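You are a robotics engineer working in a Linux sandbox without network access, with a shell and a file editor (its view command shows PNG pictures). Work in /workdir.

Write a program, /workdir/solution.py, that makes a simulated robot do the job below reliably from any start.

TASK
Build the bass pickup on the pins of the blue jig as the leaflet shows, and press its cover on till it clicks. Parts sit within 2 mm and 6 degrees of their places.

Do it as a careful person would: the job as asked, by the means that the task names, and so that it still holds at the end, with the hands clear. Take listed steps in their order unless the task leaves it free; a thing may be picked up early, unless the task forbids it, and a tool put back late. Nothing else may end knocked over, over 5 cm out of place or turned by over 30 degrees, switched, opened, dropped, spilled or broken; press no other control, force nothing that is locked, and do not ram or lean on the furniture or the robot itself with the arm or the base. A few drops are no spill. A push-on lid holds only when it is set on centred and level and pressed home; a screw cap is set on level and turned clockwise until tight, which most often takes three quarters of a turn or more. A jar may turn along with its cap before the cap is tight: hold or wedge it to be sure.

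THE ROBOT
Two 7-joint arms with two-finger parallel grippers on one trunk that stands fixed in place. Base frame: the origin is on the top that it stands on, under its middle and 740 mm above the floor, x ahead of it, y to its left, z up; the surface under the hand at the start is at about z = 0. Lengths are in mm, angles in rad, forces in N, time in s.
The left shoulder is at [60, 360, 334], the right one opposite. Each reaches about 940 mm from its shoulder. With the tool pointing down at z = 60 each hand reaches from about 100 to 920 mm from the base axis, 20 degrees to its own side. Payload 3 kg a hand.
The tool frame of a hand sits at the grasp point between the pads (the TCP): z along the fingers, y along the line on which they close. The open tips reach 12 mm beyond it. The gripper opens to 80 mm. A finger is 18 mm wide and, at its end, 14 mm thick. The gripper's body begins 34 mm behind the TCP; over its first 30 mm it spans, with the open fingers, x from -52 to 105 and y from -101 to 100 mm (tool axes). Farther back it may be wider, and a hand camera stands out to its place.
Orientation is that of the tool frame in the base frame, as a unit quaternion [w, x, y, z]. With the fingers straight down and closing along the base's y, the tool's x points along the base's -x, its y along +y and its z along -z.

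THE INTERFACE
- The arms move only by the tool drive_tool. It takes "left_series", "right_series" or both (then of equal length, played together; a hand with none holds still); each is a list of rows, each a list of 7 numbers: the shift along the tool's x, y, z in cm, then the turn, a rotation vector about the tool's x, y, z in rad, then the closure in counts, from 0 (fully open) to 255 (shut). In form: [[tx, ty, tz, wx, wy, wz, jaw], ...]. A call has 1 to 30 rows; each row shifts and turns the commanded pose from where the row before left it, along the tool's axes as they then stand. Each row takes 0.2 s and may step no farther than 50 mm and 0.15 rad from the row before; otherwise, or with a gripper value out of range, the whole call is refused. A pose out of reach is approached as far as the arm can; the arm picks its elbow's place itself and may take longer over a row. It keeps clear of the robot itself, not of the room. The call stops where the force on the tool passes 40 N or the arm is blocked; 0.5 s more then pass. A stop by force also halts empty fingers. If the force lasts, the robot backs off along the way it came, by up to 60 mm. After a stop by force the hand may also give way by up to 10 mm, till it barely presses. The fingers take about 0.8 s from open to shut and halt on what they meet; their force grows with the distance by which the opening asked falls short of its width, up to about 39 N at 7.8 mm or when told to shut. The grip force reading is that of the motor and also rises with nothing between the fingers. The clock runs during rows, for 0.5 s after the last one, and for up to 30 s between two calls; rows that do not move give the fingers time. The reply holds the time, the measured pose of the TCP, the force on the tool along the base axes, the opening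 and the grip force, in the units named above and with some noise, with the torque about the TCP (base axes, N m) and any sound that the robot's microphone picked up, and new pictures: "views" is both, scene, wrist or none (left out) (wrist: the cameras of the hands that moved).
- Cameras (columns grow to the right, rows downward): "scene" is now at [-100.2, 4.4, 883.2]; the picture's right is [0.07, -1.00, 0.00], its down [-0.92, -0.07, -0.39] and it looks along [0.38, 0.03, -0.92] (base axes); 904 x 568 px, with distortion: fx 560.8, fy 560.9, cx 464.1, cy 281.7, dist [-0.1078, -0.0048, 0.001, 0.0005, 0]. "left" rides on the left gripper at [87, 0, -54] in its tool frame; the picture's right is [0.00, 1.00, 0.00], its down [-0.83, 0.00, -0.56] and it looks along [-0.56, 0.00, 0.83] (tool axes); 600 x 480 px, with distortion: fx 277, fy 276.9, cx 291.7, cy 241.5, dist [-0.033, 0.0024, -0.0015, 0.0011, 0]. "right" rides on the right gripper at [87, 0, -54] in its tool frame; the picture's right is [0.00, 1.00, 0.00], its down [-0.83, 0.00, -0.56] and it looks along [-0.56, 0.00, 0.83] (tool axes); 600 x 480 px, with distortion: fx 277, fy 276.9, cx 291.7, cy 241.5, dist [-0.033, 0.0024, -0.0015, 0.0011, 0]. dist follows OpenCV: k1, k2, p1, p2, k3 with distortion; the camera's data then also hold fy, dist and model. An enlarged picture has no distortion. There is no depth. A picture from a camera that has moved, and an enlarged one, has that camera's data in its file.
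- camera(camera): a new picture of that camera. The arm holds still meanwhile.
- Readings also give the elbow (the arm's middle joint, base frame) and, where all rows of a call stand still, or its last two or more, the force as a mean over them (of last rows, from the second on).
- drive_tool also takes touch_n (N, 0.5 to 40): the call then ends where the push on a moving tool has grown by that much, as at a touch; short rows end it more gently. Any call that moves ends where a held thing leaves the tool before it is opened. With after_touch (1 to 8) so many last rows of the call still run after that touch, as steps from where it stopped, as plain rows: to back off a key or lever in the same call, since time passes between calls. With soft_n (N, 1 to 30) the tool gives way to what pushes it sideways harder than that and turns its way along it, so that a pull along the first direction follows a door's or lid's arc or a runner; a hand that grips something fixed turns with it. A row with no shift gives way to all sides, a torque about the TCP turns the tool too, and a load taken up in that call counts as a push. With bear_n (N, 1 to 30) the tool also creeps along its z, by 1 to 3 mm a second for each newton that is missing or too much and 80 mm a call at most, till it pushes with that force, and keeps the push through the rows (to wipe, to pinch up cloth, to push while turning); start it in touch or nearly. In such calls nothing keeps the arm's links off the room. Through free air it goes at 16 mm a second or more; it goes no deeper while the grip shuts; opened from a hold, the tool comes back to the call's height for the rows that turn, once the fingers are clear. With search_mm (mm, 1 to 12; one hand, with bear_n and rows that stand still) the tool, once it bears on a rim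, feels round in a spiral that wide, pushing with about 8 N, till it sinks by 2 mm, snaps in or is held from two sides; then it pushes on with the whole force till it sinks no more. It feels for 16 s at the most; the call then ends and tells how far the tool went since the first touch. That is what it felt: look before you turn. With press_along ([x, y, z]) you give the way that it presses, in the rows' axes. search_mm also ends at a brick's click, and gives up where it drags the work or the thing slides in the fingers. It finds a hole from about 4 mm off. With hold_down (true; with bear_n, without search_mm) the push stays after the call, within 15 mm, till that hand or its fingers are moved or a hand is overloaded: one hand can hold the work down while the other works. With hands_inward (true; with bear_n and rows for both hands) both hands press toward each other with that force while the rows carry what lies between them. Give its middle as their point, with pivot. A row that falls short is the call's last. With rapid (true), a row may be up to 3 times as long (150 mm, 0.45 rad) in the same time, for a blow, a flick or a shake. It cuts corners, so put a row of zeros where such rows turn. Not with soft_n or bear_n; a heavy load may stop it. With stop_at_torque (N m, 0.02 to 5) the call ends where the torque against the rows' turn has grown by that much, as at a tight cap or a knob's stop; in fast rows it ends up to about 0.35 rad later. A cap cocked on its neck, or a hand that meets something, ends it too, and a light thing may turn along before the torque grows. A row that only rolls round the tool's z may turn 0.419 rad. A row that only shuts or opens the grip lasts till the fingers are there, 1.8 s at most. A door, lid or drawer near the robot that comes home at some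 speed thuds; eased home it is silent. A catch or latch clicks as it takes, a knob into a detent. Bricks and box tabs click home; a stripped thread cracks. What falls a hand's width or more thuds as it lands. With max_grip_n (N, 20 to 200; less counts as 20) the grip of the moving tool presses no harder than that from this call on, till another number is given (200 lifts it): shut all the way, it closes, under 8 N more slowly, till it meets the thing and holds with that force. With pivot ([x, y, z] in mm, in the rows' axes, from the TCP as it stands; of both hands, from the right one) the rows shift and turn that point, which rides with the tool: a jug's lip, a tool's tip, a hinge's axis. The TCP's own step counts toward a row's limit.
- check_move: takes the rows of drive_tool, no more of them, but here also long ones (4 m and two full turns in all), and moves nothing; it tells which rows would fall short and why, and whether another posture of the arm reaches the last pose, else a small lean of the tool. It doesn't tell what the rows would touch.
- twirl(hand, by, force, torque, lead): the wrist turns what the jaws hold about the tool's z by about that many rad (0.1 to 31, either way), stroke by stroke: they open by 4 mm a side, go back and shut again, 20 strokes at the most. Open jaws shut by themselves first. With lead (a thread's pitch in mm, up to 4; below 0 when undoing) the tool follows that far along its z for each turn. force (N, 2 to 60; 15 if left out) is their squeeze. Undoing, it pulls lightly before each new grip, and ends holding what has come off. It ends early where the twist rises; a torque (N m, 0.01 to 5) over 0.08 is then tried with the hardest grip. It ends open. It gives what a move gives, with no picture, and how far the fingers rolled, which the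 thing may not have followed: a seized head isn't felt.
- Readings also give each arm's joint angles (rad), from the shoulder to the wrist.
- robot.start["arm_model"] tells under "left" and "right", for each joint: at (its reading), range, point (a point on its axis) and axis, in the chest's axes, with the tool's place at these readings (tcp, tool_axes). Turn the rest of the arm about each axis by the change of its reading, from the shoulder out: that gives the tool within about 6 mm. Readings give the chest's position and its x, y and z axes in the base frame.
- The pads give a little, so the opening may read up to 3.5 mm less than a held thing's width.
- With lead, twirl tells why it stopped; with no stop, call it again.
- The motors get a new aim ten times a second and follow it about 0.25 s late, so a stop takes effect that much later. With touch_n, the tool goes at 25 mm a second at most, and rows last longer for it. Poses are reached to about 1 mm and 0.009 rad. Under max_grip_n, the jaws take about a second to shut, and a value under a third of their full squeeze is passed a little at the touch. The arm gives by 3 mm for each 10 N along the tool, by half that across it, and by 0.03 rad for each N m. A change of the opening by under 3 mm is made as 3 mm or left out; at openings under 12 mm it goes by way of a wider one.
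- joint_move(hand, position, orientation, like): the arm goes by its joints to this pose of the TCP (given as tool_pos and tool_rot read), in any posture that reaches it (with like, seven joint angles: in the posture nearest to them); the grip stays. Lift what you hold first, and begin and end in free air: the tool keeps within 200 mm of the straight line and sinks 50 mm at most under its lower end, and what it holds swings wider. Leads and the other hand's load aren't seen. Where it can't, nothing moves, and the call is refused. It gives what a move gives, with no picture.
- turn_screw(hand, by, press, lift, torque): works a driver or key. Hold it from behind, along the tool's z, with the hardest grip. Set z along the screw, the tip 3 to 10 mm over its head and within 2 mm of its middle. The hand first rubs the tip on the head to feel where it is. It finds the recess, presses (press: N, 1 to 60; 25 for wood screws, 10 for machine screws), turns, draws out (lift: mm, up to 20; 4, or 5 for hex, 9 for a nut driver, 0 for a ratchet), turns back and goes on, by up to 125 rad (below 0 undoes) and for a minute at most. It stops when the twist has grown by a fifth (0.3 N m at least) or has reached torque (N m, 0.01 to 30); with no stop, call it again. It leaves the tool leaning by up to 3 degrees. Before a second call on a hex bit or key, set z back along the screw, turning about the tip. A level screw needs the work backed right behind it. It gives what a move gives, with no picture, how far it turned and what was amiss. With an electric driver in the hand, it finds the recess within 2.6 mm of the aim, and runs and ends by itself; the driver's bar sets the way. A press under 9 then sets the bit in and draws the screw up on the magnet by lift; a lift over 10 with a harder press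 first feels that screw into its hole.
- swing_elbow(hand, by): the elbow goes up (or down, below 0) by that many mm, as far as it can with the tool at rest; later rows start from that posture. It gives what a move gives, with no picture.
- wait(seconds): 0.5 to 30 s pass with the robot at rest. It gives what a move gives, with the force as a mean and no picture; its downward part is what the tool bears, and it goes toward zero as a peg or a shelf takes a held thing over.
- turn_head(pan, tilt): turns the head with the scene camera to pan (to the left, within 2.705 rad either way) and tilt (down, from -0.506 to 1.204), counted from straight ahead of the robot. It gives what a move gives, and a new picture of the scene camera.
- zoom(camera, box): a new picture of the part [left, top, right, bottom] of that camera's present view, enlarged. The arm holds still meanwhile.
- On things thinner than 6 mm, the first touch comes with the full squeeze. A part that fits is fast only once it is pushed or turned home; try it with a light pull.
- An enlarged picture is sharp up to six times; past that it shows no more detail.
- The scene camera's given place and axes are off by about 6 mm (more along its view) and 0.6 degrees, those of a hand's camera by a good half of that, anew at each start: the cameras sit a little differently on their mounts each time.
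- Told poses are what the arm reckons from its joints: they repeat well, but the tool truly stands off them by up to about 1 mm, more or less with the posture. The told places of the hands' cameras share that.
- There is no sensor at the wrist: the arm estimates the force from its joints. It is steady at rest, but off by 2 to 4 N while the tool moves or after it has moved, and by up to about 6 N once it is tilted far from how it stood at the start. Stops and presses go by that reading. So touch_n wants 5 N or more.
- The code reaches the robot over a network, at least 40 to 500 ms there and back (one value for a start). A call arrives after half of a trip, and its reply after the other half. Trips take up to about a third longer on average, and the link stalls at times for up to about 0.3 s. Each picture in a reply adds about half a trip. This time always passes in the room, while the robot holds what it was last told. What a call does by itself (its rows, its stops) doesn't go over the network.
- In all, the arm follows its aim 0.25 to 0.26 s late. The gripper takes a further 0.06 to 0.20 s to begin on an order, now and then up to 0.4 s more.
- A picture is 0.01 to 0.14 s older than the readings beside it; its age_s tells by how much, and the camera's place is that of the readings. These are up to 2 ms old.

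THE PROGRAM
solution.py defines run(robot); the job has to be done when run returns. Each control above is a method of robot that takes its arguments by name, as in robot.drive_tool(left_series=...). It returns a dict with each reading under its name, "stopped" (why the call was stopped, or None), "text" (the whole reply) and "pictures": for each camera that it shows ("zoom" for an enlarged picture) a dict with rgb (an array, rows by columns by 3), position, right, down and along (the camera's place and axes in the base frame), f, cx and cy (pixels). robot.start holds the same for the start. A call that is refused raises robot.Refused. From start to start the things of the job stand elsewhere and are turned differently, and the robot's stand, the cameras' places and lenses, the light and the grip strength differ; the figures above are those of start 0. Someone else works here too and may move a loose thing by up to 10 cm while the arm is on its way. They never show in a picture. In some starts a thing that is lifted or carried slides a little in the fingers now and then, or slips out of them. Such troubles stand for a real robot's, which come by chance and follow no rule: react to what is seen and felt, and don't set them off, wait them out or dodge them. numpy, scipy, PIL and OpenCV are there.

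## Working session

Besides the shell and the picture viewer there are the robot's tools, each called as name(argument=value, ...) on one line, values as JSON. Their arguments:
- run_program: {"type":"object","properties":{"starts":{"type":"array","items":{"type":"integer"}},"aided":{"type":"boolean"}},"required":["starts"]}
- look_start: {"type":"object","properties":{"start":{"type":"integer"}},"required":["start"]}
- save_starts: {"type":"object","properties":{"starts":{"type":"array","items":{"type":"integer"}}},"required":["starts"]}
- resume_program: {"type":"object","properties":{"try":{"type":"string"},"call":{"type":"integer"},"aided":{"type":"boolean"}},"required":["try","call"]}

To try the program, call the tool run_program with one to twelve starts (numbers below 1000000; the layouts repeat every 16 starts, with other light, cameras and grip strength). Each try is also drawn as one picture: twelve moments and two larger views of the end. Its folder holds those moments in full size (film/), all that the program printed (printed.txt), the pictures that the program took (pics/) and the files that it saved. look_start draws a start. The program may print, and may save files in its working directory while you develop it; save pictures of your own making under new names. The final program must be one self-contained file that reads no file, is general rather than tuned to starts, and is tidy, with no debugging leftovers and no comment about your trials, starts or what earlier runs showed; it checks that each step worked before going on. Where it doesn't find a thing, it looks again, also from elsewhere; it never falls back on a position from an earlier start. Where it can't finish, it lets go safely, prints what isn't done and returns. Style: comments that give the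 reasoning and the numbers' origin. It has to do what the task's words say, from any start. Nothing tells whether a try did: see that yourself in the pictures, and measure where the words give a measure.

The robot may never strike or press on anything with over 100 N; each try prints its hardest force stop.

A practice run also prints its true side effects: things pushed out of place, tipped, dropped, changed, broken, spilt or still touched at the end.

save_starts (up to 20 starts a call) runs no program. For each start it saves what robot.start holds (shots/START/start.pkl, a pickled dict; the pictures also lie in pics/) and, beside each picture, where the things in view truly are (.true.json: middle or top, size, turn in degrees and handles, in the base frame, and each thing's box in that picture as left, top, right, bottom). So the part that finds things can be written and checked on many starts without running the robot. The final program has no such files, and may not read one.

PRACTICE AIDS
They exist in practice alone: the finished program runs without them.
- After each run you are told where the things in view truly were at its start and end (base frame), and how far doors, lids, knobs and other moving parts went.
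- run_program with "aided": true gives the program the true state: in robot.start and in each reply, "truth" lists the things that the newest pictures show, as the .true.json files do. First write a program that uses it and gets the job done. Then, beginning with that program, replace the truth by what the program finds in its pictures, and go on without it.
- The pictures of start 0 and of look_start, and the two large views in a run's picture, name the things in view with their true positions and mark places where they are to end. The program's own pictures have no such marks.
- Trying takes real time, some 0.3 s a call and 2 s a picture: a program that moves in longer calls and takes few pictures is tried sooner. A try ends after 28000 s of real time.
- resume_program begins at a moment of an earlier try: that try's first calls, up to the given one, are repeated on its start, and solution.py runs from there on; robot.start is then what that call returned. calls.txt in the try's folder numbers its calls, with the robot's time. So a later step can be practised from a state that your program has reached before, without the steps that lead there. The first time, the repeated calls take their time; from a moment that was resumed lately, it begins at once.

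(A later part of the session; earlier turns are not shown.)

```bash
cd /workdir && cat dev/parts/80_job.py
```

```text
# ---------------------------------------------------------------- the job
# Where to try again when a part meets a rim: mm along and across it, about its play in the seat.
NUDGES = ((0, 0), (0, 0), (0.7, 0), (-0.7, 0), (0, 0.5), (0, -0.5), (1.4, 0), (-1.4, 0))
PLAY = 5.0                                # mm that the fingers open to let go in a seat
ROUNDS = 12                               # of moves and setbacks for one step


class Unfinished(Exception):
    """A step failed in every round."""


class Job:
    """Builds the pickup part by part, with one arm at a time."""

    def __init__(self, robot):
        self.robot, self.room, readings = robot, Room(), dict(robot.start)
        self.arms = [Arm(robot, side, self.room, readings) for side in ("right", "left")]
        self.arms[0].other, self.arms[1].other = self.arms[::-1]
        self.planner = Planner(self.room, self.arms)
        self.eyes = Eyes(robot, self.room, self.arms, self.planner)
        self.stale = True                 # the table has to be looked over before the next move

    def build(self):
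        """The leaflet's steps. The places follow from the parts' sizes."""
        # Until the leaflets are seen, the hands keep out of the room that they may take.
        self.room.fixtures = [(LEVEL, np.array([[(450, -900, 0), (900, 900, 270)]]), 0)]
        for arm in self.arms:
            self.insist(f"setting up the {arm.side} arm", self.set_up, arm)
        jig = self.insist("finding the jig", self.eyes.find_jig)
        plate = self.fit_part(Seat(PLATE, jig, (0, 0, 19.3), entry=9, tips=4, offsets=[-38]))
        for side in SIDES:
            self.fit_part(Seat(SPACER, plate, (0, side * 20.95, 1.9), entry=12.5, tips=3.6, offsets=[0, 20, -20]))
        self.fit_part(Seat(MAGNET, plate, (0, 0, 1.9), entry=12.5, tips=5, offsets=[0, 20, -20]))
        # One finger of the second coil comes down over the first, so that coil is held higher.
        coils = [self.fit_part(Seat(COIL, plate, (0, -ROW_Y, 9.8), entry=4.6, tips=6, offsets=[0, 19, -19])),
                 self.fit_part(Seat(COIL, plate, (0, ROW_Y, 9.8), entry=13, tips=10, offsets=[0, 19, -19]))]
        for coil, x in itertools.product(coils, POLE_XS):
            self.fit_part(Seat(POLE, coil, (x, 0, -5), entry=18, tips=17, offsets=GRIPS[POLE][1]))
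        seat = Seat(COVER, plate, (0, 0, 1.9), entry=27, tips=8, offsets=[0])
        self.insist("checking the cover", self.eyes.check_seat, self.fit_part(seat), seat)

    def insist(self, what, step, *details):
        """Repeat a step till it gives a result, from cleared hands after each setback."""
        troubled = False
        for _ in range(ROUNDS):
            try:
                if troubled:
                    self.clear_hands()
                troubled, result = False, step(*details)
                if result:
                    return result
            except (Setback, self.robot.Refused) as why:
                print(f"{what}: {why}")
                troubled = self.stale = True
        raise Unfinished(what)

    def set_up(self, arm):
        arm.drive((shifted(arm.aim, z=max(0, 350 - arm.aim[2, 3])), 40))
        arm.travel(PARKED)
        self.eyes.calibrate(arm)
        return True

    def fit_part(self, seat):
        thing = self.insist(f"fitting the {seat.shape.name}", self.make_move, seat)
        print(f"the {seat.shape.name} is fitted")
        return thing

    def make_move(self, seat):
        """One move toward filling a seat. Gives the part once it sits there."""
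        if self.stale:
            self.eyes.survey(COUNTS)
            self.stale = False
        move = self.planner.next_move(seat)
        try:
            move = self.approach(move, seat)
            (self.take if move.grip.width else self.drag)(move)
            if move.arm.held:
                return self.insert(move, seat) if move.seated else self.put_down(move.arm, move.goal)
            if move.seated and not move.grip.width:
                return self.confirm(move.thing, seat)
        except Setback:
            self.planner.failed.append(move.grip.tool)
            raise

    # ---- getting hold of a part
    def approach(self, move, seat):
        """Bring a hand over a part and look at it, till the best move starts from right there."""
        for _ in range(5):
            arm, last = move.arm, move
            arm.other.travel(PARKED)
            arm.set_opening(80)
            arm.travel(move.posture)
            self.eyes.examine(arm, move.thing)
            move = self.planner.next_move(seat)
            if move.thing is last.thing and move.arm is arm:
                arm.travel(move.posture)
                return move
        raise Setback("each look changes the plan")

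    def come_down(self, move):
        """Lower the fingers from the hover to the grip, feeling for anything in their way."""
        arm, tool = move.arm, move.grip.tool
        arm.opening = move.grip.opening
        arm.drive((shifted(tool, z=HOVER), 10), (shifted(tool, z=HOVER), 10))
        if not arm.can_drive(tool):
            raise Setback("the arm cannot get down to it")
        arm.drive((shifted(tool, z=6), 5), (tool, 3), touch_n=8)
        if np.linalg.norm(between(tool, arm.tool)[:3]) > (4 if move.thing.perched else 2):
            raise Setback("the fingers met something on their way down")

    def take(self, move):
        arm, thing = move.arm, move.thing
        self.come_down(move)
        arm.set_opening(0)
        # The pads give, so the opening reads up to 3.5 mm less than the width.
        if not -3.5 < arm.width - move.grip.width < 1.5:
            why = Setback(f"the fingers closed to {arm.width} mm, which is not the {thing.shape.name}")
            arm.set_opening(max(move.grip.opening, arm.width + 5))
            self.eyes.disbelieve(thing)
            raise why
        # Only its width tells a spacer that lies on its side: 7.8 reads as 6.5, and 6.8 as 5.5.
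        rolled = thing.shape is SPACER and thing.upright and arm.width > 6
        if rolled:
            thing.at = thing.at @ lying(SPACER)
        if rolled and not thing.perched:
            arm.set_opening(move.grip.opening)
        else:
            arm.take_up(thing)
        arm.rise()
        if rolled and arm.held:
            raise Setback("the spacer is on its side")

    def drag(self, move):
        arm = move.arm
        self.come_down(move)
        start = shifted(move.grip.tool, z=-move.grip.press)
        end = move.goal @ inverse(move.thing.at) @ start
        reply = arm.drive((start, 1), (end, 4), touch_n=20)
        # The tips draw back first, so that they do not lift the part's edge.
        arm.drive((shifted(arm.aim, *unit(start[:2, 3] - end[:2, 3]) * 3 * (not move.grip.press)), 2))
        arm.rise()
        # Whether the part came along shows only in a new look; if not, the next try differs.
        self.planner.failed.append(move.grip.tool)
        self.room.lose(move.thing)
        self.stale = True
        if reply["stopped"]:
            raise Setback("the drag was stopped")

    # ---- getting rid of it
    def carry(self, arm, goal):
        """Bring the held part to HOVER mm over a pose."""
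        posture, _ = self.planner.reach(arm, goal @ inverse(arm.hold), self.room.solids(arm.held))
        if posture is None:
            raise Setback("the arm cannot bring it there")
        arm.travel(posture)

    def put_down(self, arm, goal):
        thing = arm.held
        self.carry(arm, goal)
        tool = goal @ inverse(arm.hold)
        arm.drive((shifted(tool, z=8), 5), (shifted(tool, z=-0.7), 1.5), touch_n=8)
        arm.let_go(12)
        arm.rise()
        stands = thing.shape is POLE and abs(goal[2, 2]) > 0.7
        thing.at, thing.exact, thing.perched = flat(*thing.middle[:2]) if stands else goal, False, False

    def lower(self, move, seat):
        """Lower the held part into its seat, as far as the fingers have room."""
        arm, thing, base = move.arm, move.thing, seat.base
        place = inverse(base.at) @ move.goal
        self.carry(arm, shifted(move.goal, z=seat.entry / 2))
        for nudge in NUDGES:
            self.eyes.check_hold(arm)
            self.eyes.check_base(arm, base)
            goal = base.at @ flat(*nudge) @ place
            tool, heights = goal @ inverse(arm.hold), np.arange(0, seat.entry, 0.25)
            room = self.room.solids(thing).box_gaps([shifted(tool, z=z) for z in heights],
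                                                    finger_boxes(move.grip.width, move.grip.width + PLAY))
            low = heights[np.argmax(room > min(0.4, room.max() - 0.01))]
            over = shifted(tool, z=seat.entry + 4)
            if arm.drive((shifted(over, z=12), 5), (over, 4), touch_n=12)["stopped"]:
                raise Setback(f"something is in the way of the {thing.shape.name}")
            # The arm follows its aim to about 1 mm, and the seats have less play: aim off by as much.
            tool = shifted(tool, *np.clip(over - arm.tool, -2, 2)[:2, 3])
            arm.drive((shifted(tool, z=seat.entry + 2), 1.5), (shifted(tool, z=low), 1.5), touch_n=12)
            short = thing.at[2, 3] - goal[2, 3] - low
            if thing.shape is COVER and short < 4.5:
                arm.drive(*[(arm.aim, 1)] * 12, bear_n=28)
            if arm.clicked if thing.shape is COVER else short < 1.6:
                return
            arm.rise()
        raise Setback(f"the {thing.shape.name} does not go in")

    def insert(self, move, seat):
        arm, thing = move.arm, move.thing
        try:
            self.lower(move, seat)
            arm.let_go(PLAY)
        except Setback:
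            # A part that slips out right over its seat may well have fallen into it.
            if arm.held or thing.shape is COVER or apart(thing.at, move.goal) > 5:
                raise
        arm.rise()
        return self.confirm(thing, seat)

    def confirm(self, thing, seat):
        if thing not in self.room.things:
            self.room.things.append(thing)
        # A cover that has clicked is never taken again: the pickup would come off the jig with it.
        thing.fitted = thing.shape is COVER or self.eyes.check_seat(thing, seat)
        if not thing.fitted:
            raise Setback(f"the {thing.shape.name} does not sit at its place")
        return thing

    def clear_hands(self):
        """Lift the hands away, and put what they hold on an open spot."""
        for arm in self.arms:
            if arm.tool[2, 3] < 90:
                arm.rise()
            if arm.held:
                goal = self.planner.open_spot(arm, arm.joints, arm.held, arm.hold, arm.rest)
                if goal is None:
                    raise Setback(f"there is no room to put the {arm.held.shape.name} down")
                self.put_down(arm, goal)
        for arm in self.arms:
            arm.travel(PARKED)


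def run(robot):
    job = Job(robot)
    try:
        job.build()
        print("the pickup is built and its cover has clicked")
    except Unfinished as step:
        print(f"not done: {step}, and the steps after it")
    try:
        job.insist("clearing the hands", lambda: job.clear_hands() or True)
    except Unfinished as step:
        print(f"not done: {step}")
```

```bash
cd /workdir && cat dev/parts/70_plan.py
```

```text
# ---------------------------------------------------------------- choosing how to take a part
class Seat(namedtuple("Seat", "shape base place entry tips offsets")):
    """Where a part goes: place is in the axes of the thing it sits on. Its underside is entry mm
    over that place when it can first meet a rim. On its way there the fingertips are tips mm over
    its underside, and at one of the offsets from its middle."""

    @property
    def at(self):
        return self.base.at @ pose(self.place)


# A way to get at a thing: the tool's pose on it, the width that the pads meet there (0 where the
# shut fingertips slide it), the opening on the way down, and how many mm the tips press down.
Grip = namedtuple("Grip", "bias tool width opening press", defaults=[0])
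# A grip, the arm and its posture HOVER mm above, and the pose that the thing is to be brought to.
Move = namedtuple("Move", "cost thing grip arm posture goal seated", defaults=[False])
# The width that the pads meet, and where along a part they may. Only the baseplate's end posts
# are high enough to grip.
GRIPS = {PLATE: (52.4, (38, -38)), SPACER: (6.8, (0, 20, -20, 37, -37)),
         MAGNET: (13.2, (0, 20, -20, 35, -35)), COIL: (23.7, (0, 19, -19, 32, -32)),
         POLE: (9.4, (0, 3.5, -3.5, 5.5, -5.5)), COVER: (57.2, (0, 20, -20, 38, -38))}
# The leans, in degrees, between which the gripper's body keeps off the table while its tips are on it.
LOW, STEEP = -33, 51
LEANS = (0, 15, -15, 30, -28, 45, STEEP, 55, 60, 65)      # the last three serve high on a pole
# From where a hand faces a thing's long side, in degrees round it.
SQUARE, ASLANT = (90, 270), (55, 125, 235, 305)
PRESS = 2.5                               # mm of the arm's give, which are about 8 N


def fingertips(ground, yaw, offset, tips, lean):
    """The tool's pose with the fingertips' lowest edge tips mm over a level pose, and offset mm
    from it on the side away from the camera. A leaning pad grips near its low corner."""
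    corner = -np.clip(lean / (30 * DEG), -1, 1) * 6
    height = tips + (9 - abs(corner)) * abs(np.sin(lean))
    return ground @ flat(0, 0, yaw) @ hand_pose((offset, 0, height), 0, lean) @ pose((-corner, 0, -TIP))


def hand_gaps(tools, solids):
    """A quick test of the gripper's body alone: its gap to the robot's fixed parts, or 0 where it
    comes too near to those or to the room."""
    balls = np.array([np.c_[apply(tool, LINKS[6][:, :3]), LINKS[6][:, 3]] for tool in tools])
    own = gaps(balls, KEEP_OFF)
    return own * (own > LEAST_GAP) * (solids.ball_gaps(balls) > 3)


class Planner:
    """Finds the next move for a part: straight to its seat if an upright grip serves at both
    ends, else first to an open spot, carried or, where no grip fits, dragged."""

    def __init__(self, room, arms):
        self.room, self.arms = room, arms
        self.spots = np.zeros((0, 2))     # where the table was seen to be bare
        self.failed = []                  # tool poses at which something went wrong
        self.ghosts = []                  # things that a close look did not bear out

    def doubted(self, thing):
        return sum(ghost.shape is thing.shape and apart(ghost.at, thing.at) < 12 for ghost in self.ghosts)

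    def failures_at(self, thing):
        return sum(apart(tool, pose(thing.middle)) < 10 + thing.shape.size[0] / 2 for tool in self.failed)

    def penalty(self, tool):
        """A cost that steers away from failed poses: it halves within 6 mm or 0.3 rad of one."""
        return sum(2.5 / (1 + (apart(tool, failed) / 6) ** 2 + (between(tool, failed)[3:] ** 2).sum() / 0.3 ** 2)
                   for failed in self.failed if apart(tool, failed) < 40)

    def grips(self, thing, heights, offsets, leans, yaws=(0, 180)):
        """The grips that have room, best first."""
        shape, ground, solids, found = thing.shape, thing.ground, self.room.solids(thing), []
        standing_pole, lying_pole = (shape is POLE and thing.upright == up for up in (True, False))
        if standing_pole:
            # Any side will do; close by another thing or the robot, only those in line with that.
            near = min((t for t in self.room.things if t.shape is not POLE),
                       key=lambda t: Solids([t.body]).box_gaps(thing.at, POLE.boxes)[0])
            away = off_column(ground)
            line, step = (np.arctan2(*away[::-1]), 7.5) if np.linalg.norm(away) < 135 else (yaw_of(near.at), 22.5)
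            ground, yaws = flat(*ground[:2, 3], line, ground[2, 3]), np.arange(0, 360, step)
        for offset, tips, lean in itertools.product(offsets, heights, leans):
            tool = fingertips(LEVEL, 0, offset, tips, lean * DEG)
            # 5 mm of a pole's axis have to lie between the pads, 1.5 mm in from their edges.
            x, _, z = apply(inverse(tool), np.outer(np.arange(0.8, 23), (0, 0, 1))).T
            if standing_pole and ((abs(x) < 7.5) & (z < TIP - 1.5)).sum() < 5:
                continue
            tools = [ground @ flat(0, 0, yaw * DEG) @ tool for yaw in yaws]
            for yaw, tool, own in zip(yaws, tools, hand_gaps(tools, solids)):
                # A lying pole may be taken by its ends, or askew: the closing pads turn it.
                end_on, askew = lying_pole and yaw % 180 == 90, lying_pole and yaw % 90 > 0
                width = GRIPS[shape][0] if thing.upright or lying_pole and not end_on else shape.size[2]
                # The fingers come down 1.5 to 4 mm wide of each side.
                down, span = [shifted(tool, z=z) for z in (0, 10, 20)] if own else [], width + 3 + 8 * askew
                gap = own and not (end_on and offset) and solids.box_gaps(down, finger_boxes(width, span)).min()
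                if gap > 1:
                    # A part that reaches toward the camera is seen better.
                    bias = (abs(offset) - offset / 3) / shape.size[0] + abs(lean * DEG) + 0.2 * max(5 - gap, 0)
                    bias += 0.03 * (tips - min(heights)) + (end_on or askew) + squeeze(own) / 2 + self.penalty(tool)
                    found.append(Grip(bias, tool, width, span + min(2 * (gap - 1), 5)))
        return sorted(found, key=lambda grip: grip.bias)

    def reach(self, arm, tool, solids):
        """The posture above a tool pose from which the arm gets down to it, and its cost. A
        camera that leans low starts from higher up, where it sees distances well."""
        found = arm.best_postures([tool, shifted(tool, z=HOVER + 110 * max(-tool[2, 0], 0))], solids)
        return (found[0][1], found[1]) if found else (None, np.inf)

    def best_move(self, thing, grips, goals):
        """The cheapest move by either arm, or None. goals(move, hold) gives a further cost and a
        pose for the thing when it is held so."""
        solids, moves, best, least = self.room.solids(thing), [], None, np.inf
        for grip, arm in itertools.product(grips[:600], self.arms):
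            posture, cost = self.reach(arm, grip.tool, solids) if len(moves) < 32 else (None, 0)
            if posture is not None:
                cost += grip.bias + 0.25 * min(abs(posture - arm.joints).max(), 2) + 0.3 * arm.parked
                moves.append(Move(cost, thing, grip, arm, posture, None))
        for move in sorted(moves, key=lambda m: m.cost):
            if move.cost < least:
                extra, goal = goals(move, inverse(move.grip.tool) @ thing.at)
                cost = np.inf if goal is None else move.cost + extra
                if cost < least and move.arm.may_reach(move.posture, move.grip.tool):
                    best, least = move._replace(goal=goal, cost=cost), cost
        return best

    def seat_grips(self, thing, seat):
        return self.grips(thing, [seat.tips], seat.offsets, [0])

    def to_seat(self, thing, seat):
        """A move by an upright grip straight to the seat."""
        solids, known = self.room.solids(thing), {}
        # What the better arm pays at the seat is paid in any case; only the rest is worth a detour.
        tools = [fingertips(seat.at, yaw, seat.offsets[0], seat.tips + seat.entry / 2, 0) for yaw in (0, np.pi)]
        easiest = min(5, *(self.reach(arm, tool, solids)[1] for arm in self.arms for tool in tools))

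        def goals(move, hold):
            # Every part fits either way round, and a pole with any turn about its axis.
            spun = yaw_of(hand_pose((0, 0, 0), 0) @ hold) if thing.shape is POLE else 0
            ways = []
            for yaw in (0, np.pi):
                goal = seat.at @ flat(0, 0, yaw + spun)
                tool = goal @ inverse(hold)
                key = move.arm, *np.round(tool[:3], 1).ravel()
                if key not in known:
                    known[key] = self.reach(move.arm, shifted(tool, z=seat.entry / 2), solids)
                above, cost = known[key]
                if above is not None:
                    extra = 1.5 * max(cost - easiest, 0) + 0.1 * abs(above - move.posture).max()
                    ways.append((extra + self.penalty(tool), goal))
            return min(ways, key=lambda way: way[0], default=(0, None))

        move = thing.upright and self.best_move(thing, self.seat_grips(thing, seat), goals)
        return move and move._replace(seated=True)

    def open_spot(self, arm, posture, thing, hold, rest):
        """A pose for a held thing, resting as given on an open spot that this arm reaches; or None."""
        solids = self.room.solids(thing)
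        balls = np.c_[self.spots, np.tile((5, thing.shape.size.max() / 2), (len(self.spots), 1))]
        room = self.room.solids(thing, floor=-200).ball_gaps(balls[:, None])
        # Both arms work best midway between the robot and the leaflets.
        x, y = self.spots.T
        awkward = np.hypot(x - 310, y - 0.2 * arm.model.shoulder[1]) + np.maximum(x - 350, 0)
        order = np.argsort(awkward + 6 * np.maximum(40 - room, 0))
        for spot in self.spots[order[room[order] > 20]][:36:3]:
            ways = []
            for yaw in np.arange(0, 360, 30) * DEG:
                goal = flat(*spot, yaw) @ rest
                tools = [goal @ inverse(hold)]
                if abs(rest[2, 2]) < 0.7:     # a pole that is put down lying has to be stood up from there
                    tools.append(fingertips(flat(*spot, yaw), 0, 5, 1, STEEP * DEG))
                if hand_gaps(tools, solids).all() and solids.box_gaps(tools, finger_boxes(0, 30)).min() > 3:
                    postures, costs = zip(*(self.reach(arm, tool, solids) for tool in tools))
                    if np.isfinite(sum(costs)):
                        cost = sum(costs) + 0.1 * abs(postures[0] - posture).max() + self.penalty(tools[0])
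                        ways.append((cost, goal))
            if ways:
                return min(ways, key=lambda way: way[0])[1]
        return None

    def carried(self, thing, _=None):
        """A move by any grip to an open spot."""
        def goals(move, hold):
            return 0, self.open_spot(move.arm, move.posture, thing, hold, thing.rest)

        heights, yaws = [3.5], (0, 180)
        if thing.shape is POLE:
            heights, yaws = [8, 12, 15] if thing.upright else [1.5, 3], (0, 22, 90, 158, 180, 202, 270, 338)
        elif thing.perched:
            heights = np.arange(3.5, thing.shape.size[2 if thing.upright else 1] - 2, 2)
        elif not thing.upright:
            return None
        return self.best_move(thing, self.grips(thing, heights, GRIPS[thing.shape][1], LEANS, yaws), goals)

    def stood_up(self, thing, _=None):
        """Taken at one end of the hand's lean and set down at the other, a lying pole is 6 degrees
        from upright; it rights itself from up to 17."""
        def goals(move, hold):
            turned = hand_pose((0, 0, 0), 0, LOW * DEG) @ hold
            low_end = apply(turned, [(0, 0, 0), (0, 0, POLE.size[2])])
            x, y, z = low_end[low_end[:, 2].argmin()]
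            return 0, self.open_spot(move.arm, move.posture, thing, hold, shifted(turned, -x, -y, 0.4 - z))

        if thing.shape is POLE and not (thing.upright or thing.perched):
            return self.best_move(thing, self.grips(thing, [1], [5], [STEEP]), goals)

    def dragged(self, thing, seat):
        """A move that slides a part with the shut fingertips to where a grip fits. That takes the
        gripper's short side, not its long one, near whatever was in the way. The tips push from
        behind or, where they have no room, press on the top. A push also tips a part off its
        narrow side. A spacer is nearly square: only a press rolls it over, and always does."""
        if thing.shape in (POLE, PLATE):
            return None
        solids, start, grips = self.room.solids(thing), thing.at, []
        ground = flat(*thing.middle[:2], yaw_of(start))
        side = apply(inverse(ground), thing.corners())[:, 1].max()
        top = thing.middle[2] + thing.shape.size[2 if thing.upright else 1] / 2
        for yaw, lean, on_top in itertools.product(SQUARE, (0, -8, -16, -25), (False, True)):
            # 6 mm down its side, a leaning finger's face lies about as far from its pad's point.
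            offset, tips = (0, top) if on_top else (side + 11.5 + 0.1 * lean, top - 6)
            tool = fingertips(ground, yaw * DEG, offset, tips, lean * DEG)
            gap = hand_gaps([tool], solids)[0] and solids.box_gaps(tool, finger_boxes(0))[0]
            if gap > 1 and (thing.shape is not SPACER or on_top != thing.upright):
                grips.append(Grip(0.04 * abs(lean) + 1.5 * on_top + self.penalty(tool), tool, 0, 0, PRESS * on_top))
        tight = min(solids.box_gaps(shifted(start, z=3), thing.shape.boxes)[0] - 0.5, 4)

        def goals(move, hold):
            ways = range(-90, 91, 15) if move.grip.press else range(-30, 31, 15)
            slides = itertools.product(range(25, 160, 15), ways)
            for far, way in sorted(slides, key=lambda slide: slide[0] + 0.3 * abs(slide[1])):
                step = far * flat(0, 0, yaw_of(move.grip.tool) + way * DEG)[:2, 0]
                path = [shifted(start, *(step * share)) for share in np.linspace(0, 1, far // 6)]
                tools = [at @ inverse(hold) for at in path]
                if (solids.box_gaps([shifted(at, z=3) for at in path], thing.shape.boxes).min() > tight
                        and solids.box_gaps(tools, finger_boxes(0)).min() > 1 and hand_gaps(tools, solids).all()):
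                    # It may lag behind the fingers, so a grip has to fit 10 mm short of the end, too.
                    fits = True
                    for thing.at in (shifted(ground, *step), shifted(ground, *step - 10 * unit(step))):
                        fits = fits and self.seat_grips(thing, seat)
                    thing.at = start
                    if fits and move.arm.best_postures(tools[::3], solids):
                        return 0, path[-1]
            return 0, None

        return self.best_move(thing, sorted(grips, key=lambda grip: grip.bias), goals)

    def coaxed(self, thing, seat):
        """A part that has caught on a rim of its seat leans away from that rim. The shut
        fingertips press on its top and slide it 3 mm that way."""
        if thing.shape in (POLE, PLATE) or not thing.upright or apart(thing.at, seat.at) > 4:
            return None
        _, width, height = thing.shape.size
        top = thing.middle[2] + height / 2 + abs(thing.at[2, :2]) @ (14.5, min(9, width / 2))
        tools = [fingertips(flat(*thing.middle[:2], yaw_of(thing.at)), yaw * DEG, 0, top, 0) for yaw in SQUARE]
        move = self.best_move(thing, [Grip(self.penalty(tool), tool, 0, 0, PRESS) for tool in tools],
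                              lambda *_: (0, shifted(thing.at, *3 * unit(thing.at[:2, 2]))))
        return move and move._replace(seated=True)

    def glanced(self, thing, _=None):
        """A move that only brings a camera over a part: seen from close by, it may offer a grip."""
        ground = flat(*thing.middle[:2], 0, thing.corners()[:, 2].max())
        grips = [Grip(abs(lean), fingertips(ground, yaw * DEG, 20, 10, lean), 0, 0)
                 for lean in (0, STEEP * DEG) for yaw in range(0, 360, 30)]
        return not thing.exact and self.best_move(thing, grips, lambda *_: (0, thing.at))

    def next_move(self, seat):
        """The next move toward getting a part onto this seat."""
        # The nearest go first, which clears the way to the others; those that gave trouble last.
        things = sorted(self.room.loose(seat.shape),
                        key=lambda t: apart(t.at, seat.base.at) + 1000 * (self.failures_at(t) + self.doubted(t)))
        if not things:
            raise Setback(f"no loose {seat.shape.name} is in sight")
        # One that has fallen on the jig is in the way of the others.
        things = [t for t in things if t.perched and t.middle[2] > JIG.size[2] and not self.doubted(t)] or things
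        for thing in things:
            # An easy grip costs 1 or 2, a leaning one 1 more. A dear one is weighed against detours.
            moves = []
            for detour, way in ((0, self.coaxed), (0, self.to_seat), (-1, self.stood_up), (2, self.carried),
                                (3, self.dragged), (50, self.glanced)):
                move = all(cost > 2 + detour for cost, _ in moves) and way(thing, seat)
                if move:
                    moves.append((move.cost + detour, move))
            if moves:
                return min(moves, key=lambda priced: priced[0])[1]
        # Nothing gets at any of them: clear away what lies round the first.
        for thing in sorted(self.room.loose(*GRIPS), key=lambda t: apart(t.at, things[0].at)):
            gap = apart(thing.at, things[0].at)
            move = thing not in things and gap < 150 and self.carried(thing)
            if move and apart(move.goal, things[0].at) > gap + 30:
                return move
        raise Setback(f"no grip fits the {seat.shape.name}")
```

```bash
cd /workdir && cat dev/parts/60_motion.py; cat dev/spy.py dev/drop.py dev/sp.sh
```

```text
# ---------------------------------------------------------------- moving an arm
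class Setback(Exception):
    """A step did not work out; the job goes on from what a new look shows."""


# Where the robot says a hand camera rides, in the tool's axes.
CAMERA = pose((86.65, 0, -53.65), (0, 0, 90 * DEG)) @ pose(turn=(-34.2 * DEG, 0, 0))
# Folded up over its own side of the table, an arm hides little and is out of the other's way.
PARKED = np.array([0, -0.5, 0, 2.3, 0, 1.34, 0])
HOVER = 40.0
# The most that each joint turns in one joint_move (rad), so that it keeps to the checked route.
STRIDES = np.array([0.8, 0.8, 0.8, 0.8, 1.2, 1.2, 2.5])
RANDOM = np.random.default_rng(0)


class Arm:
    """One arm with its hand, its camera, and what it holds."""

    def __init__(self, robot, side, room, readings):
        self.robot, self.side, self.room, self.readings = robot, side, room, readings
        self.model = Kinematics(side, robot.start)
        self.other = None
        self.aim = self.tool              # the commanded pose, from which the next row counts
        self.opening = 80.0               # as commanded
        self.mount = np.eye(4)            # from the told camera to the true one
        self.clicked = False              # a click was heard since the last thing was taken up
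        self.held = self.hold = None      # a thing, and its pose in the tool's axes
        self.span = self.rest = None      # the opening on it, and how it stood on its ground

    def read(self, name):
        return np.array(self.readings[f"{self.side}_{name}"], float)

    @property
    def tool(self):
        return pose(self.read("tool_pos"), Rotation.from_quat(np.roll(self.read("tool_rot"), -1)).as_rotvec())

    @property
    def joints(self):
        return self.read("joint angles")

    @property
    def width(self):
        return float(self.read("gripper_width"))

    @property
    def parked(self):
        return abs(self.joints - PARKED).max() < 0.05

    def note(self, reply):
        self.readings.update(reply)
        self.clicked |= any(line.startswith("heard") and ("snap" in line or "click" in line)
                            for line in reply["text"].splitlines())
        thing = self.held
        if thing:
            thing.at = self.tool @ self.hold
            if self.width < self.span - 2.5 or "left the tool" in (reply["stopped"] or ""):
                self.held, self.aim = None, self.tool
                self.room.lose(thing)
                raise Setback(f"the {thing.shape.name} slipped out of the fingers")
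        return reply

    def take_up(self, thing):
        self.held, self.hold, self.clicked = thing, inverse(self.tool) @ thing.at, False
        self.span, self.rest = self.width, thing.rest

    def let_go(self, play):
        """Open by so much more than the part's width; the pads have given by about 1 mm."""
        self.held = None
        self.set_opening(self.span + 1 + play)

    # ---- straight moves
    def rows(self, legs):
        """Rows through legs of (pose, mm a row); a row turns by 0.01 rad for each of those mm."""
        rows, at, jaw = [], self.aim, round(255 * (1 - self.opening / 80))
        for goal, pace in legs:
            shift, turn = goal[:3, 3] - at[:3, 3], between(at, goal)[3:]
            count = int(max(np.linalg.norm(shift), 100 * np.linalg.norm(turn)) / pace - 0.01) + 1
            for i in range(count):
                local = shift @ (at @ pose(turn=turn * i / count))[:3, :3]
                rows.append([*(local / count / 10).tolist(), *(turn / count).tolist(), jaw])
            at = goal
        return rows

    def drive(self, *legs, **options):
        """Move along the legs. The reply's "stopped" tells whether something ended it early."""
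        rows, path = self.rows(legs), [self.aim] + [goal for goal, _ in legs]
        for first in range(0, len(rows), 30):
            reply = self.note(self.robot.drive_tool(**{self.side + "_series": rows[first:first + 30]}, **options))
            short = reply["stopped"] or "out of reach" in reply["text"]
            if short:
                break
        # After a touch the next row counts from the path, as far along as the tool got; after
        # a press or any other early end, from where the tool is.
        self.aim, tool = path[-1], self.tool
        if "row's line" in (reply["stopped"] or ""):
            line = [blend(a, b, share) for a, b in zip(path, path[1:]) for share in np.linspace(0, 1, 200)]
            self.aim = min(line, key=lambda at: np.linalg.norm(at[:3, 3] - tool[:3, 3]))
        elif short or "bear_n" in options:
            self.aim = tool
        # The robot may report a slip only in the call after the one in which the fingers showed it.
        return self.drive(*legs, **options) if "left the tool" in (reply["stopped"] or "") else reply

    def rise(self):
        """Up by HOVER, gently at first. Right beside its own base the robot only lets a hand rise
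        that also draws away."""
        away = off_column(self.aim)
        way = np.r_[0.6 * unit(away) * (np.linalg.norm(away) < 125), 1]
        if self.drive((shifted(self.aim, *6 * way), 3), (shifted(self.aim, *HOVER * way), 12))["stopped"]:
            raise Setback("the hand is caught")

    def ask(self, *poses):
        """What the robot says to straight moves through these poses."""
        return self.robot.check_move(**{self.side + "_series": self.rows([(at, np.inf) for at in poses])})["text"]

    def can_drive(self, *poses):
        return "fall short" not in self.ask(*poses)

    def may_reach(self, posture, tool):
        """Whether the robot will let the arm go to a posture, and down to a pose under it."""
        return self.self_gaps(posture, PARKED)[0] > SURE_GAP or not any(
            "no clear posture" in self.ask(at) for at in (self.model.tool(posture), tool))

    def set_opening(self, opening):
        self.opening = float(np.clip(opening, 0, 80))
        if abs(self.opening - self.width) > 1:
            # The second row allows for a gripper that begins late.
            self.drive((self.aim, 1), (self.aim, 1))

    # ---- postures and paths
    def self_gaps(self, joints, other_joints):
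        return self.model.clearance(joints, np.hstack(self.other.model.spheres(other_joints))[0])

    def tool_boxes(self):
        boxes = finger_boxes(self.width)
        if self.held:
            corners = self.held.corners(self.hold)
            boxes = np.vstack([boxes, [[corners.min(0), corners.max(0)]]])
        return boxes

    def room_gaps(self, joints, solids):
        return solids.ball_gaps(np.hstack(self.model.spheres(joints)[1:]))

    def strain(self, joints):
        """How awkward postures are: the robot steers its rows toward an upright elbow, and cannot
        follow them well near the end of a joint; it refuses a wrist rolled over and bent back."""
        return (abs(joints[:, 2]) + 0.6 * abs(joints[:, 4]) + 0.15 * abs(joints[:, 0])
                + 4 * (abs(joints[:, 4]) > 1.4) * (joints[:, 5] < 0.05)
                + 6 * np.maximum(0.3 - self.model.slack(joints), 0))

    def best_postures(self, poses, solids):
        """Clear postures for a series of nearby poses, each next to the one before, and their
        cost; None if there are none."""
        chain = cost = None
        for at in poses:
            joints = self.model.postures(at)
            if len(joints):
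                own = self.self_gaps(joints, PARKED)
                joints, own = joints[own > LEAST_GAP], own[own > LEAST_GAP]
            if len(joints):
                room = self.room_gaps(joints, solids)
                extra = self.strain(joints) + squeeze(own) + 0.1 * np.maximum(12 - room, 0)
                joints, extra = joints[room > 3], extra[room > 3]
            if not len(joints):
                return None
            if chain is None:
                chain, cost = joints[:, None], extra
                continue
            change = abs(joints[:, None] - chain[:, -1]).max(2)
            total = cost + np.where(change < 0.6, change, np.inf)
            chain, cost = np.concatenate([chain[total.argmin(1)], joints[:, None]], 1), total.min(1) + extra
        return (chain[cost.argmin()], cost.min() / len(poses)) if np.isfinite(cost.min()) else None

    def margins(self, joints, obstacles):
        """By how much each posture is clearer than a passing arm needs to be: of the robot itself,
        and with its links and its fingers of each of the obstacles."""
        origins, axes = self.model.frames(joints)
        tools = np.tile(np.eye(4), (len(joints), 1, 1))
        tools[:, :3, :3], tools[:, :3, 3] = axes[6], origins[6]
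        return np.transpose([self.self_gaps(joints, self.other.joints) - SURE_GAP]
                            + [self.room_gaps(joints, solids) - 35 for solids in obstacles]
                            + [solids.box_gaps(tools, self.tool_boxes()) - 15 for solids in obstacles])

    def route(self, goal, refused):
        """A short chain of postures to the goal whose straight joint moves are clear: a lazy
        search through the two ends lifted, and more and more postures drawn round them."""
        # Kept 15 mm over a floor at 15, the hand also clears parts that were moved unseen.
        obstacles, start = (Solids([layer(15)]), self.room.solids(self.held)), self.joints
        nodes = [start, goal]
        for end, lift in itertools.product((start, goal), (35, 100)):
            near = self.model.postures(shifted(self.model.tool(end), z=lift))
            nodes += sorted(near[abs(near - end).max(1) < 0.8], key=lambda joints: abs(joints - end).max())[:1]
        # An end may be closer to things than a passing arm should be; no closer, then, near it.
        allowed = np.minimum(self.margins(np.array([start, goal]), obstacles), 0) - 1
        known = {}

        def clear(a, b):
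            if not any(abs(np.r_[a, b] - move).max() < 0.1 for move in refused):
                line = np.linspace(a, b, int(abs(b - a).max() / 0.04) + 2)
                near = np.clip(2 - 3 * abs(line[:, None] - np.array([start, goal])).max(2), 0, 1)
                return (self.margins(line, obstacles) > (near[..., None] * allowed).min(1)).all()

        for spread in (0, 0.2, 0.4, 0.6, 0.9):
            if spread:
                drawn = RANDOM.dirichlet((0.6, 0.6, 0.6), 60) @ [start, goal, PARKED]
                drawn += spread * RANDOM.normal(size=drawn.shape)
                drawn = np.clip(drawn, self.model.limits[0] + 0.1, self.model.limits[1] - 0.1)
                nodes += list(drawn[(self.margins(drawn, obstacles) > 0).all(1)][:25])
            lengths = 0.3 + np.linalg.norm((np.array(nodes)[:, None] - nodes) * (2, 2, 1.5, 2, 1, 1, 0.5), axis=2)
            for _ in range(150):
                for (i, j), good in known.items():
                    lengths[i, j] *= bool(good)
                before = dijkstra(lengths, indices=0, return_predecessors=True)[1]
                if before[1] < 0:
                    break
                path = [1]
                while path[0]:
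                    path.insert(0, before[path[0]])
                for i, j in zip(path, path[1:]):
                    if (i, j) not in known:
                        known[i, j] = clear(nodes[i], nodes[j])
                    if not known[i, j]:
                        break
                else:
                    return [nodes[i] for i in path[1:]]
        raise Setback("no clear way for the arm")

    def travel(self, goal):
        """Go to a posture by the joints. joint_move knows nothing of the room and picks its own
        way, so it gets short pieces of a checked route."""
        refused = []
        for attempt in range(8):
            if abs(goal - self.joints).max() < 0.03:
                return
            for node in self.route(goal, refused):
                start = self.joints
                pieces = np.linspace(start, node, int((abs(node - start) / STRIDES).max()) + 2)[1:]
                if not all(self.stride(piece, wary=attempt < 5) for piece in pieces):
                    refused.append(np.r_[start, node])
                    break
            if abs(between(self.aim, self.model.tool(goal))).max() < 0.01:
                # joint_move answers while the arm is still up to 1.5 mm from rest.
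                self.note(self.robot.wait(seconds=0.5))
                return
        raise Setback("the robot finds no way there")

    def stride(self, joints, wary):
        """Go one piece of a route; whether the arm got to that posture. Right beside the robot,
        joint_move may refuse or swing far off the line, so rows follow the line there instead."""
        line = np.linspace(self.joints, joints, 7)
        poses, reply = [self.model.tool(step) for step in line[1:]], None
        if not wary or self.self_gaps(line, self.other.joints).min() > SURE_GAP:
            with contextlib.suppress(self.robot.Refused):
                reply = self.note(self.robot.joint_move(
                    hand=self.side, position=poses[-1][:3, 3].tolist(), like=joints.tolist(),
                    orientation=np.roll(Rotation.from_matrix(poses[-1][:3, :3]).as_quat(), 1).tolist()))
                self.aim = self.tool if reply["stopped"] else poses[-1]
        if not reply and self.can_drive(*poses):
            reply = self.drive(*[(at, 12) for at in poses])
        if reply and reply["stopped"]:
            raise Setback(f"the arm was stopped on its way: {reply['stopped']}")
        # In rows the arm picks its own elbow, and the rest of the route may no longer hold.
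        return reply and abs(self.joints - joints).max() < 0.2

    # ---- the hand's camera
    def look(self, points, border=8.0):
        """An enlarged view of these points and border mm round them."""
        camera = self.tool @ CAMERA @ self.mount
        local = apply(inverse(camera), points)
        local[:, 2] = np.maximum(local[:, 2], 10)
        lens = self.robot.start["pictures"][self.side]
        size = np.array(lens["rgb"].shape[1::-1])
        scale = lens["f"] / local[:, 2:]
        uv = local[:, :2] * scale + (lens["cx"], lens["cy"])
        low, high = (uv - border * scale).min(0), (uv + border * scale).max(0)
        # Past six times a picture gains nothing.
        span = size * np.clip(((high - low) / size).max(), 1 / 6, 1)
        corner = np.clip((low + high - span) / 2, 0, size - span)
        picture = self.robot.zoom(camera=self.side, box=np.r_[corner, corner + span].tolist())["pictures"]["zoom"]
        # The picture's axes are told more finely than the tool's; its place is taken from the
        # tool's, so that both share one error.
        camera = told_camera(picture)
        camera[:3, 3] = self.read("tool_pos") + camera[:3, :3] @ CAMERA[:3, :3].T @ CAMERA[:3, 3]
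        view = View(picture, camera @ self.mount)
        view.tool = camera @ inverse(CAMERA)
        return view

# ---- DEV ONLY: instrumentation
import warnings; warnings.filterwarnings("ignore")
import pickle, time, sys, traceback
np.set_printoptions(precision=2,suppress=True,linewidth=220)
SPY=dict(n=0,t=0,log=[],quiet=0,rd={})
def p6(a): return np.r_[a[:3,3],Rotation.from_matrix(a[:3,:3]).as_euler('xyz',degrees=True)]
def d6(a,b):
    d=between(a,b); d[3:]/=DEG; return d
_print=print
_spyfile=[]
def print(*a):
    if not _spyfile: _spyfile.append(open('spy.txt','w'))
    _print('[%d %.0fs]'%(SPY['n'],SPY['t']),*a,flush=True,file=_spyfile[0])
    if len(a)==1 and not a[0].startswith(' ') and 'is fitted' not in a[0]: _print('[%d]'%SPY['n'],a[0][:110])
class SpyRobot:
    def __init__(s,r): s.r=r; s.start=r.start; s.Refused=r.Refused
    def __getattr__(s,name):
        def call(**k):
            SPY['n']+=1
            try: r=getattr(s.r,name)(**k)
            except s.r.Refused as e:
                SPY['n']-=1; print('  REFUSED',name,str(e)[:150],k.get('hand'),np.array(SPY['rd'].get(k.get('hand','')+'_joint angles',0)),np.array(k.get('like',0))); raise
            SPY['rd'].update(r)
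            SPY['t']=r.get('time',SPY['t'])
            if 'pictures' in r and 'zoom' in r['pictures']: r['pictures']['zoom']['n']=SPY['n']
            side=k.get('hand') or ('left' if 'left_series' in k else 'right')
            if name=='check_move':
                if 'fall short' in r['text']: print('  check',r['text'][:200])
            elif name!='zoom':
                extra=[l for l in r['text'].split('\n') if l and not l.startswith(('time','left_','right_','chest','head','truth','[','right joints','left joints','stops so far'))]
                if r.get('stopped') or extra or 'bear_n' in k: print('  ',name,side,' / '.join(extra).replace('the force on the tool changed by as much as was asked; the commanded pose now lies on the row','TOUCH')[:330],'F',r[side+'_force'],'w',r[side+'_gripper_width'])
                if 'left the tool' in (r.get('stopped') or ''):
                    SPY['n']+=2; s.r.wait(seconds=1); t=s.r.camera(camera=side); print('  SLIP at',r[side+'_tool_pos'],[(x['name'],x['centre'],x['yaw'],x['tilt']) for x in t.get('truth',[]) if np.hypot(*(np.array(x['centre'])-r[side+'_tool_pos'])[:2])<90])
            return r
        return call
_View=View.__init__
def _vi(s,picture,camera): _View(s,picture,camera); s.n=picture.get('n',0)
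View.__init__=_vi
_fit,_best=fit,best_fit
def _rec(shape,guess,at,sup,views,hiders,doubt):
    who=[f.name for f in traceback.extract_stack() if f.name in('calibrate','find_jig','examine','check_hold','check_base','check_seat','merit')]
    if 'merit' in who or SPY['quiet']: return
    v=views[0]; name=getattr(shape,'name','fingers')
    print('   fit',who[-1] if who else '',name,'pic',v.n,'sup %.2f'%sup,'d',d6(guess,at),'at',p6(at))
    SPY['log'].append(dict(who=who,n=v.n,f=v.f,c=v.centre,pose=v.pose,tool=getattr(v,'tool',None),shape=name,guess=guess,at=at,sup=sup,hiders=list(hiders),doubt=doubt))
def fit(shape,guess,doubt,views,hiders=(),reach=1.5):
    at,sup=_fit(shape,guess,doubt,views,hiders,reach); _rec(shape,guess,at,sup,views,hiders,doubt); return at,sup
def best_fit(shape,guesses,doubt,views,hiders,reach):
    SPY['quiet']+=1
    try: at,sup=_best(shape,guesses,doubt,views,hiders,reach)
    finally: SPY['quiet']-=1
    _rec(shape,guesses[0],at,sup,views,hiders,doubt); return at,sup
def _wrap(cls,name,after):
    f=getattr(cls,name)
    def g(s,*a,**k):
        t0=time.process_time(); r=f(s,*a,**k); after(s,r,time.process_time()-t0,*a,**k); return r
    setattr(cls,name,g)
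_wrap(Planner,'next_move',lambda s,m,dt,seat: print(' PLAN',m.thing.shape.name,m.thing.middle[:2].round(),'' if m.thing.upright else 'LYING','seat' if m.seated else 'carry' if m.grip.width else 'drag',m.arm.side,'lean %.0f'%(np.arcsin(m.grip.tool[2,0])/DEG),'yaw %.0f'%(wrap(yaw_of(m.grip.tool)+np.pi)/DEG),'open %.1f'%m.grip.opening,'cost %.1f'%m.cost,'to',m.goal[:2,3].round(),'q',m.posture,'%.1fs'%dt))
_wrap(Map,'find',lambda s,F,dt,c,k: print(' FIND',{x.name:n for x,n in c.items() if n>0},'->',' '.join('%s%s(%.0f,%.0f|%.0f)'%(f.shape.name[:2],'' if f.upright else 'L',*f.middle[:2],100*f.support) for f in F),'%.1fs'%dt))
def _drv(s,r,dt,*legs,**o):
    if o: print('   drive',o,'off',d6(legs[-1][0],s.tool),'F',s.read('force'),'T',s.read('ft_torque'),'z %.1f'%s.tool[2,3])
_wrap(Arm,'drive',_drv)
_wrap(Arm,'take_up',lambda s,r,dt,t: print('   took',t.shape.name,'w',s.width,'hold',p6(s.hold)))
_wrap(Eyes,'check_seat',lambda s,r,dt,t,seat: print('  SEAT',t.shape.name,r,d6(seat.base.at@pose(seat.place),t.at)))
_wrap(Eyes,'find_jig',lambda s,r,dt: print(' scene corr',p6(s.scene),'jig',p6(r.at)))
_nm=Planner.next_move
def _nm2(s,seat):
    try: return _nm(s,seat)
    except Setback as e:
        SPY['lost']=SPY.get('lost',0)+1
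        if SPY['lost']>=2: raise Unfinished('DEV '+str(e))
        raise
Planner.next_move=_nm2
_run=run
def run(robot):
    try: _run(SpyRobot(robot))
    except Exception: print(' ',traceback.format_exc()); _print('CRASH',traceback.format_exc()[-350:])
    finally:
        pickle.dump(SPY['log'],open('log.pkl','wb'))
_survey=Eyes.survey
def _sv(s,counts):
    T=lambda t: dict(shape=t.shape.name,at=t.at,exact=t.exact,fitted=t.fitted,perched=t.perched,support=t.support)
    if s.room.fallen:
        pickle.dump(dict(n=SPY['n'],things=[T(t) for t in s.room.things],ghosts=[T(t) for t in s.planner.ghosts],fallen={k.name:v for k,v in s.room.fallen.items()},
            scene=s.scene,centre=s.centre,mounts=[a.mount for a in s.arms],rd={k:v for k,v in s.arms[0].readings.items() if k not in('pictures','truth')},
            start={k:v for k,v in s.robot.start.items() if k!='truth'}),open('survey%d.pkl'%SPY['n'],'wb'))
    _survey(s,counts)
    if s.room.fallen: print(' PERCHED',[(t.shape.name,t.middle.round(),'' if t.upright else 'L','%.2f'%t.support) for t in s.room.things if t.perched and not t.fitted])
Eyes.survey=_sv
def _rt(s,r,dt,goal,refused):
    if len(r)>1 or refused or s.self_gaps(s.joints,PARKED)[0]<35: print('   route',s.side,s.joints,'->',*r)
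_wrap(Arm,'route',_rt)
# ---- DEV ONLY: drops and misplacements on purpose
MODE=dict(p=0.25,most=3,miss=0,poles=0.12)
_rng=[]; _drops=[]
def rng(job):
    if not _rng: _rng.append(np.random.default_rng(int(abs(np.array(job.robot.start['pictures']['scene']['position'])).sum()*10)))
    return _rng[0]
_carry=Job.carry
def carry(s,arm,goal):
    r=rng(s); th=arm.held
    if len(_drops)<MODE['most'] and r.random()<(MODE['poles'] if th.shape is POLE else MODE['p']):
        share=r.choice([r.uniform(0,1),r.uniform(.7,1),1.0]); share=min(share,1)
        at=blend(th.at,shifted(goal,z=HOVER),share); at[:3,3]=th.at[:3,3]*(1-share)+shifted(goal,z=HOVER)[:3,3]*share+(*r.normal(size=2)*5,10)
        at[2,3]=max(at[2,3],65)
        q,_=s.planner.reach(arm,shifted(at,z=-HOVER)@inverse(arm.hold),s.room.solids(th,floor=-100))
        if q is not None:
            arm.travel(q); _drops.append(th.shape.name)
            k=arm.side+'_series'
            s.robot.drive_tool(**{k:[[0,0,0,0,0,0,int(255*(1-(arm.span+4)/80))]]*2})
            rep=s.robot.drive_tool(**{k:[[0,0,0,0,0,0,255]]}); SPY['n']+=1
            t=s.robot.r.camera(camera=arm.side)
            near=[(x['name'][-8:],np.round(x['centre']).tolist(),round(x['yaw']),round(x['tilt'])) for x in t.get('truth',[]) if th.shape.name in x['name'] and np.hypot(*(np.array(x['centre'])-th.middle)[:2])<70]
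            print('DROP %s at %s: %s'%(th.shape.name,th.middle.round(),near[:2]))
            arm.opening=0; arm.note(rep)
    return _carry(s,arm,goal)
Job.carry=carry
_lower=Job.lower; _missed=set()
def lower(s,move,seat):
    _lower(s,move,seat)
    th=move.thing; key=(th.shape.name,seat.place)
    if th.shape in(SPACER,MAGNET,COIL) and key not in _missed and rng(s).random()<MODE['miss']:
        _missed.add(key); arm=move.arm; r=rng(s)
        along=r.random()<.4; d=r.choice([-1,1])*r.uniform(1.3,2.2)
        up=seat.entry+1 if along or th.shape is COIL else 3.5
        v=seat.base.at[:3,0 if along else 1]*d
        arm.drive((shifted(arm.aim,z=up),3),(shifted(arm.aim,v[0],v[1],up),1))
        print('MISS %s %s %.1f'%(th.shape.name,'along' if along else 'across',d))
Job.lower=lower
#!/bin/bash
# sp.sh RUN from to [grep]
awk -v a=$2 -v b=$3 '{n=substr($1,2)+0} n>=a&&n<=b' /workdir/runs/*$1/spy.txt | grep -E "${4:-.}" | sed -E 's/ +/ /g; s/\[ /[/g; s/ \]/]/g; s/ [0-9]+s\]/]/' | cut -c1-${W:-190}
```

```bash
cd /workdir && for s in 51 5 82; do echo == $s; head -c 1500 runs/043_start$s/printed.txt; done; ls runs/043_start51
```

```text
== 51
[71] DROP spacer at [305. -89.  76.]: [('e spacer', [344.0, -73.0, 18.0], -156, 82)]
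[71] fitting the spacer: the spacer slipped out of the fingers
[178] DROP magnet at [225. 225.  69.]: [('r magnet', [224.0, 225.0, 4.0], 120, 0)]
[178] fitting the spacer: the magnet slipped out of the fingers
[203] fitting the spacer: the fingers closed to 0.0 mm, which is not the spacer
[226] fitting the spacer: the fingers closed to 0.0 mm, which is not the spacer
[259] fitting the spacer: the fingers closed to 0.0 mm, which is not the spacer
[280] fitting the spacer: the fingers closed to 0.0 mm, which is not the spacer
[303] fitting the spacer: the fingers closed to 0.0 mm, which is not the spacer
[326] fitting the spacer: the fingers closed to 0.0 mm, which is not the spacer
[351] fitting the spacer: the fingers closed to 0.0 mm, which is not the spacer
[374] fitting the spacer: the fingers closed to 0.0 mm, which is not the spacer
[397] fitting the spacer: the fingers closed to 0.0 mm, which is not the spacer
[422] fitting the spacer: the fingers closed to 0.0 mm, which is not the spacer
[422] not done: fitting the spacer, and the steps after it
== 5
[65] DROP spacer at [356.  -5.  83.]: [('e spacer', [344.0, -5.0, 32.0], -98, 89)]
[75] fitting the spacer: the spacer does not sit at its place
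[96] fitting the spacer: the fingers closed to 0.0 mm, which is not the spacer
[148] fitting the spacer: the fingers closed to 0.0 mm, which is not the spacer
[199] fitting the spacer: the fingers closed to 0.0 mm, which is not the spacer
[251] fitting the spacer: the fingers closed to 0.0 mm, which is not the spacer
[303] fitting the spacer: the fingers closed to 0.0 mm, which is not the spacer
[355] fitting the spacer: the fingers closed to 0.0 mm, which is not the spacer
[415] fitting the spacer: the fingers closed to 0.0 mm, which is not the spacer
[482] fitting the spacer: the fingers closed to 0.0 mm, which is not the spacer
[542] fitting the spacer: the fingers closed to 0.0 mm, which is not the spacer
[602] fitting the spacer: the fingers closed to 0.0 mm, which is not the spacer
[669] fitting the spacer: the fingers closed to 0.0 mm, which is not the spacer
[669] not done: fitting the spacer, and the steps after it
== 82
[91] DROP spacer at [271. -65.  82.]: [('e spacer', [311.0, -58.0, 26.0], -90, 0), ('e spacer', [283.0, -68.0, 32.0
[91] fitting the spacer: the spacer slipped out of the fingers
[144] fitting the spacer: the fingers closed to 0.0 mm, which is not the spacer
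[198] fitting the spacer: the fingers closed to 0.0 mm, which is not the spacer
[251] fitting the spacer: the fingers closed to 0.0 mm, which is not the spacer
[305] fitting the spacer: the spacer is on its side
[435] not done: fitting the spacer, and the steps after it
calls.txt
film
film.png
log.pkl
pics
printed.txt
solution.py
spy.txt
survey184.pkl
survey207.pkl
survey231.pkl
survey262.pkl
survey284.pkl
survey307.pkl
survey330.pkl
survey355.pkl
survey378.pkl
survey402.pkl
survey75.pkl
```

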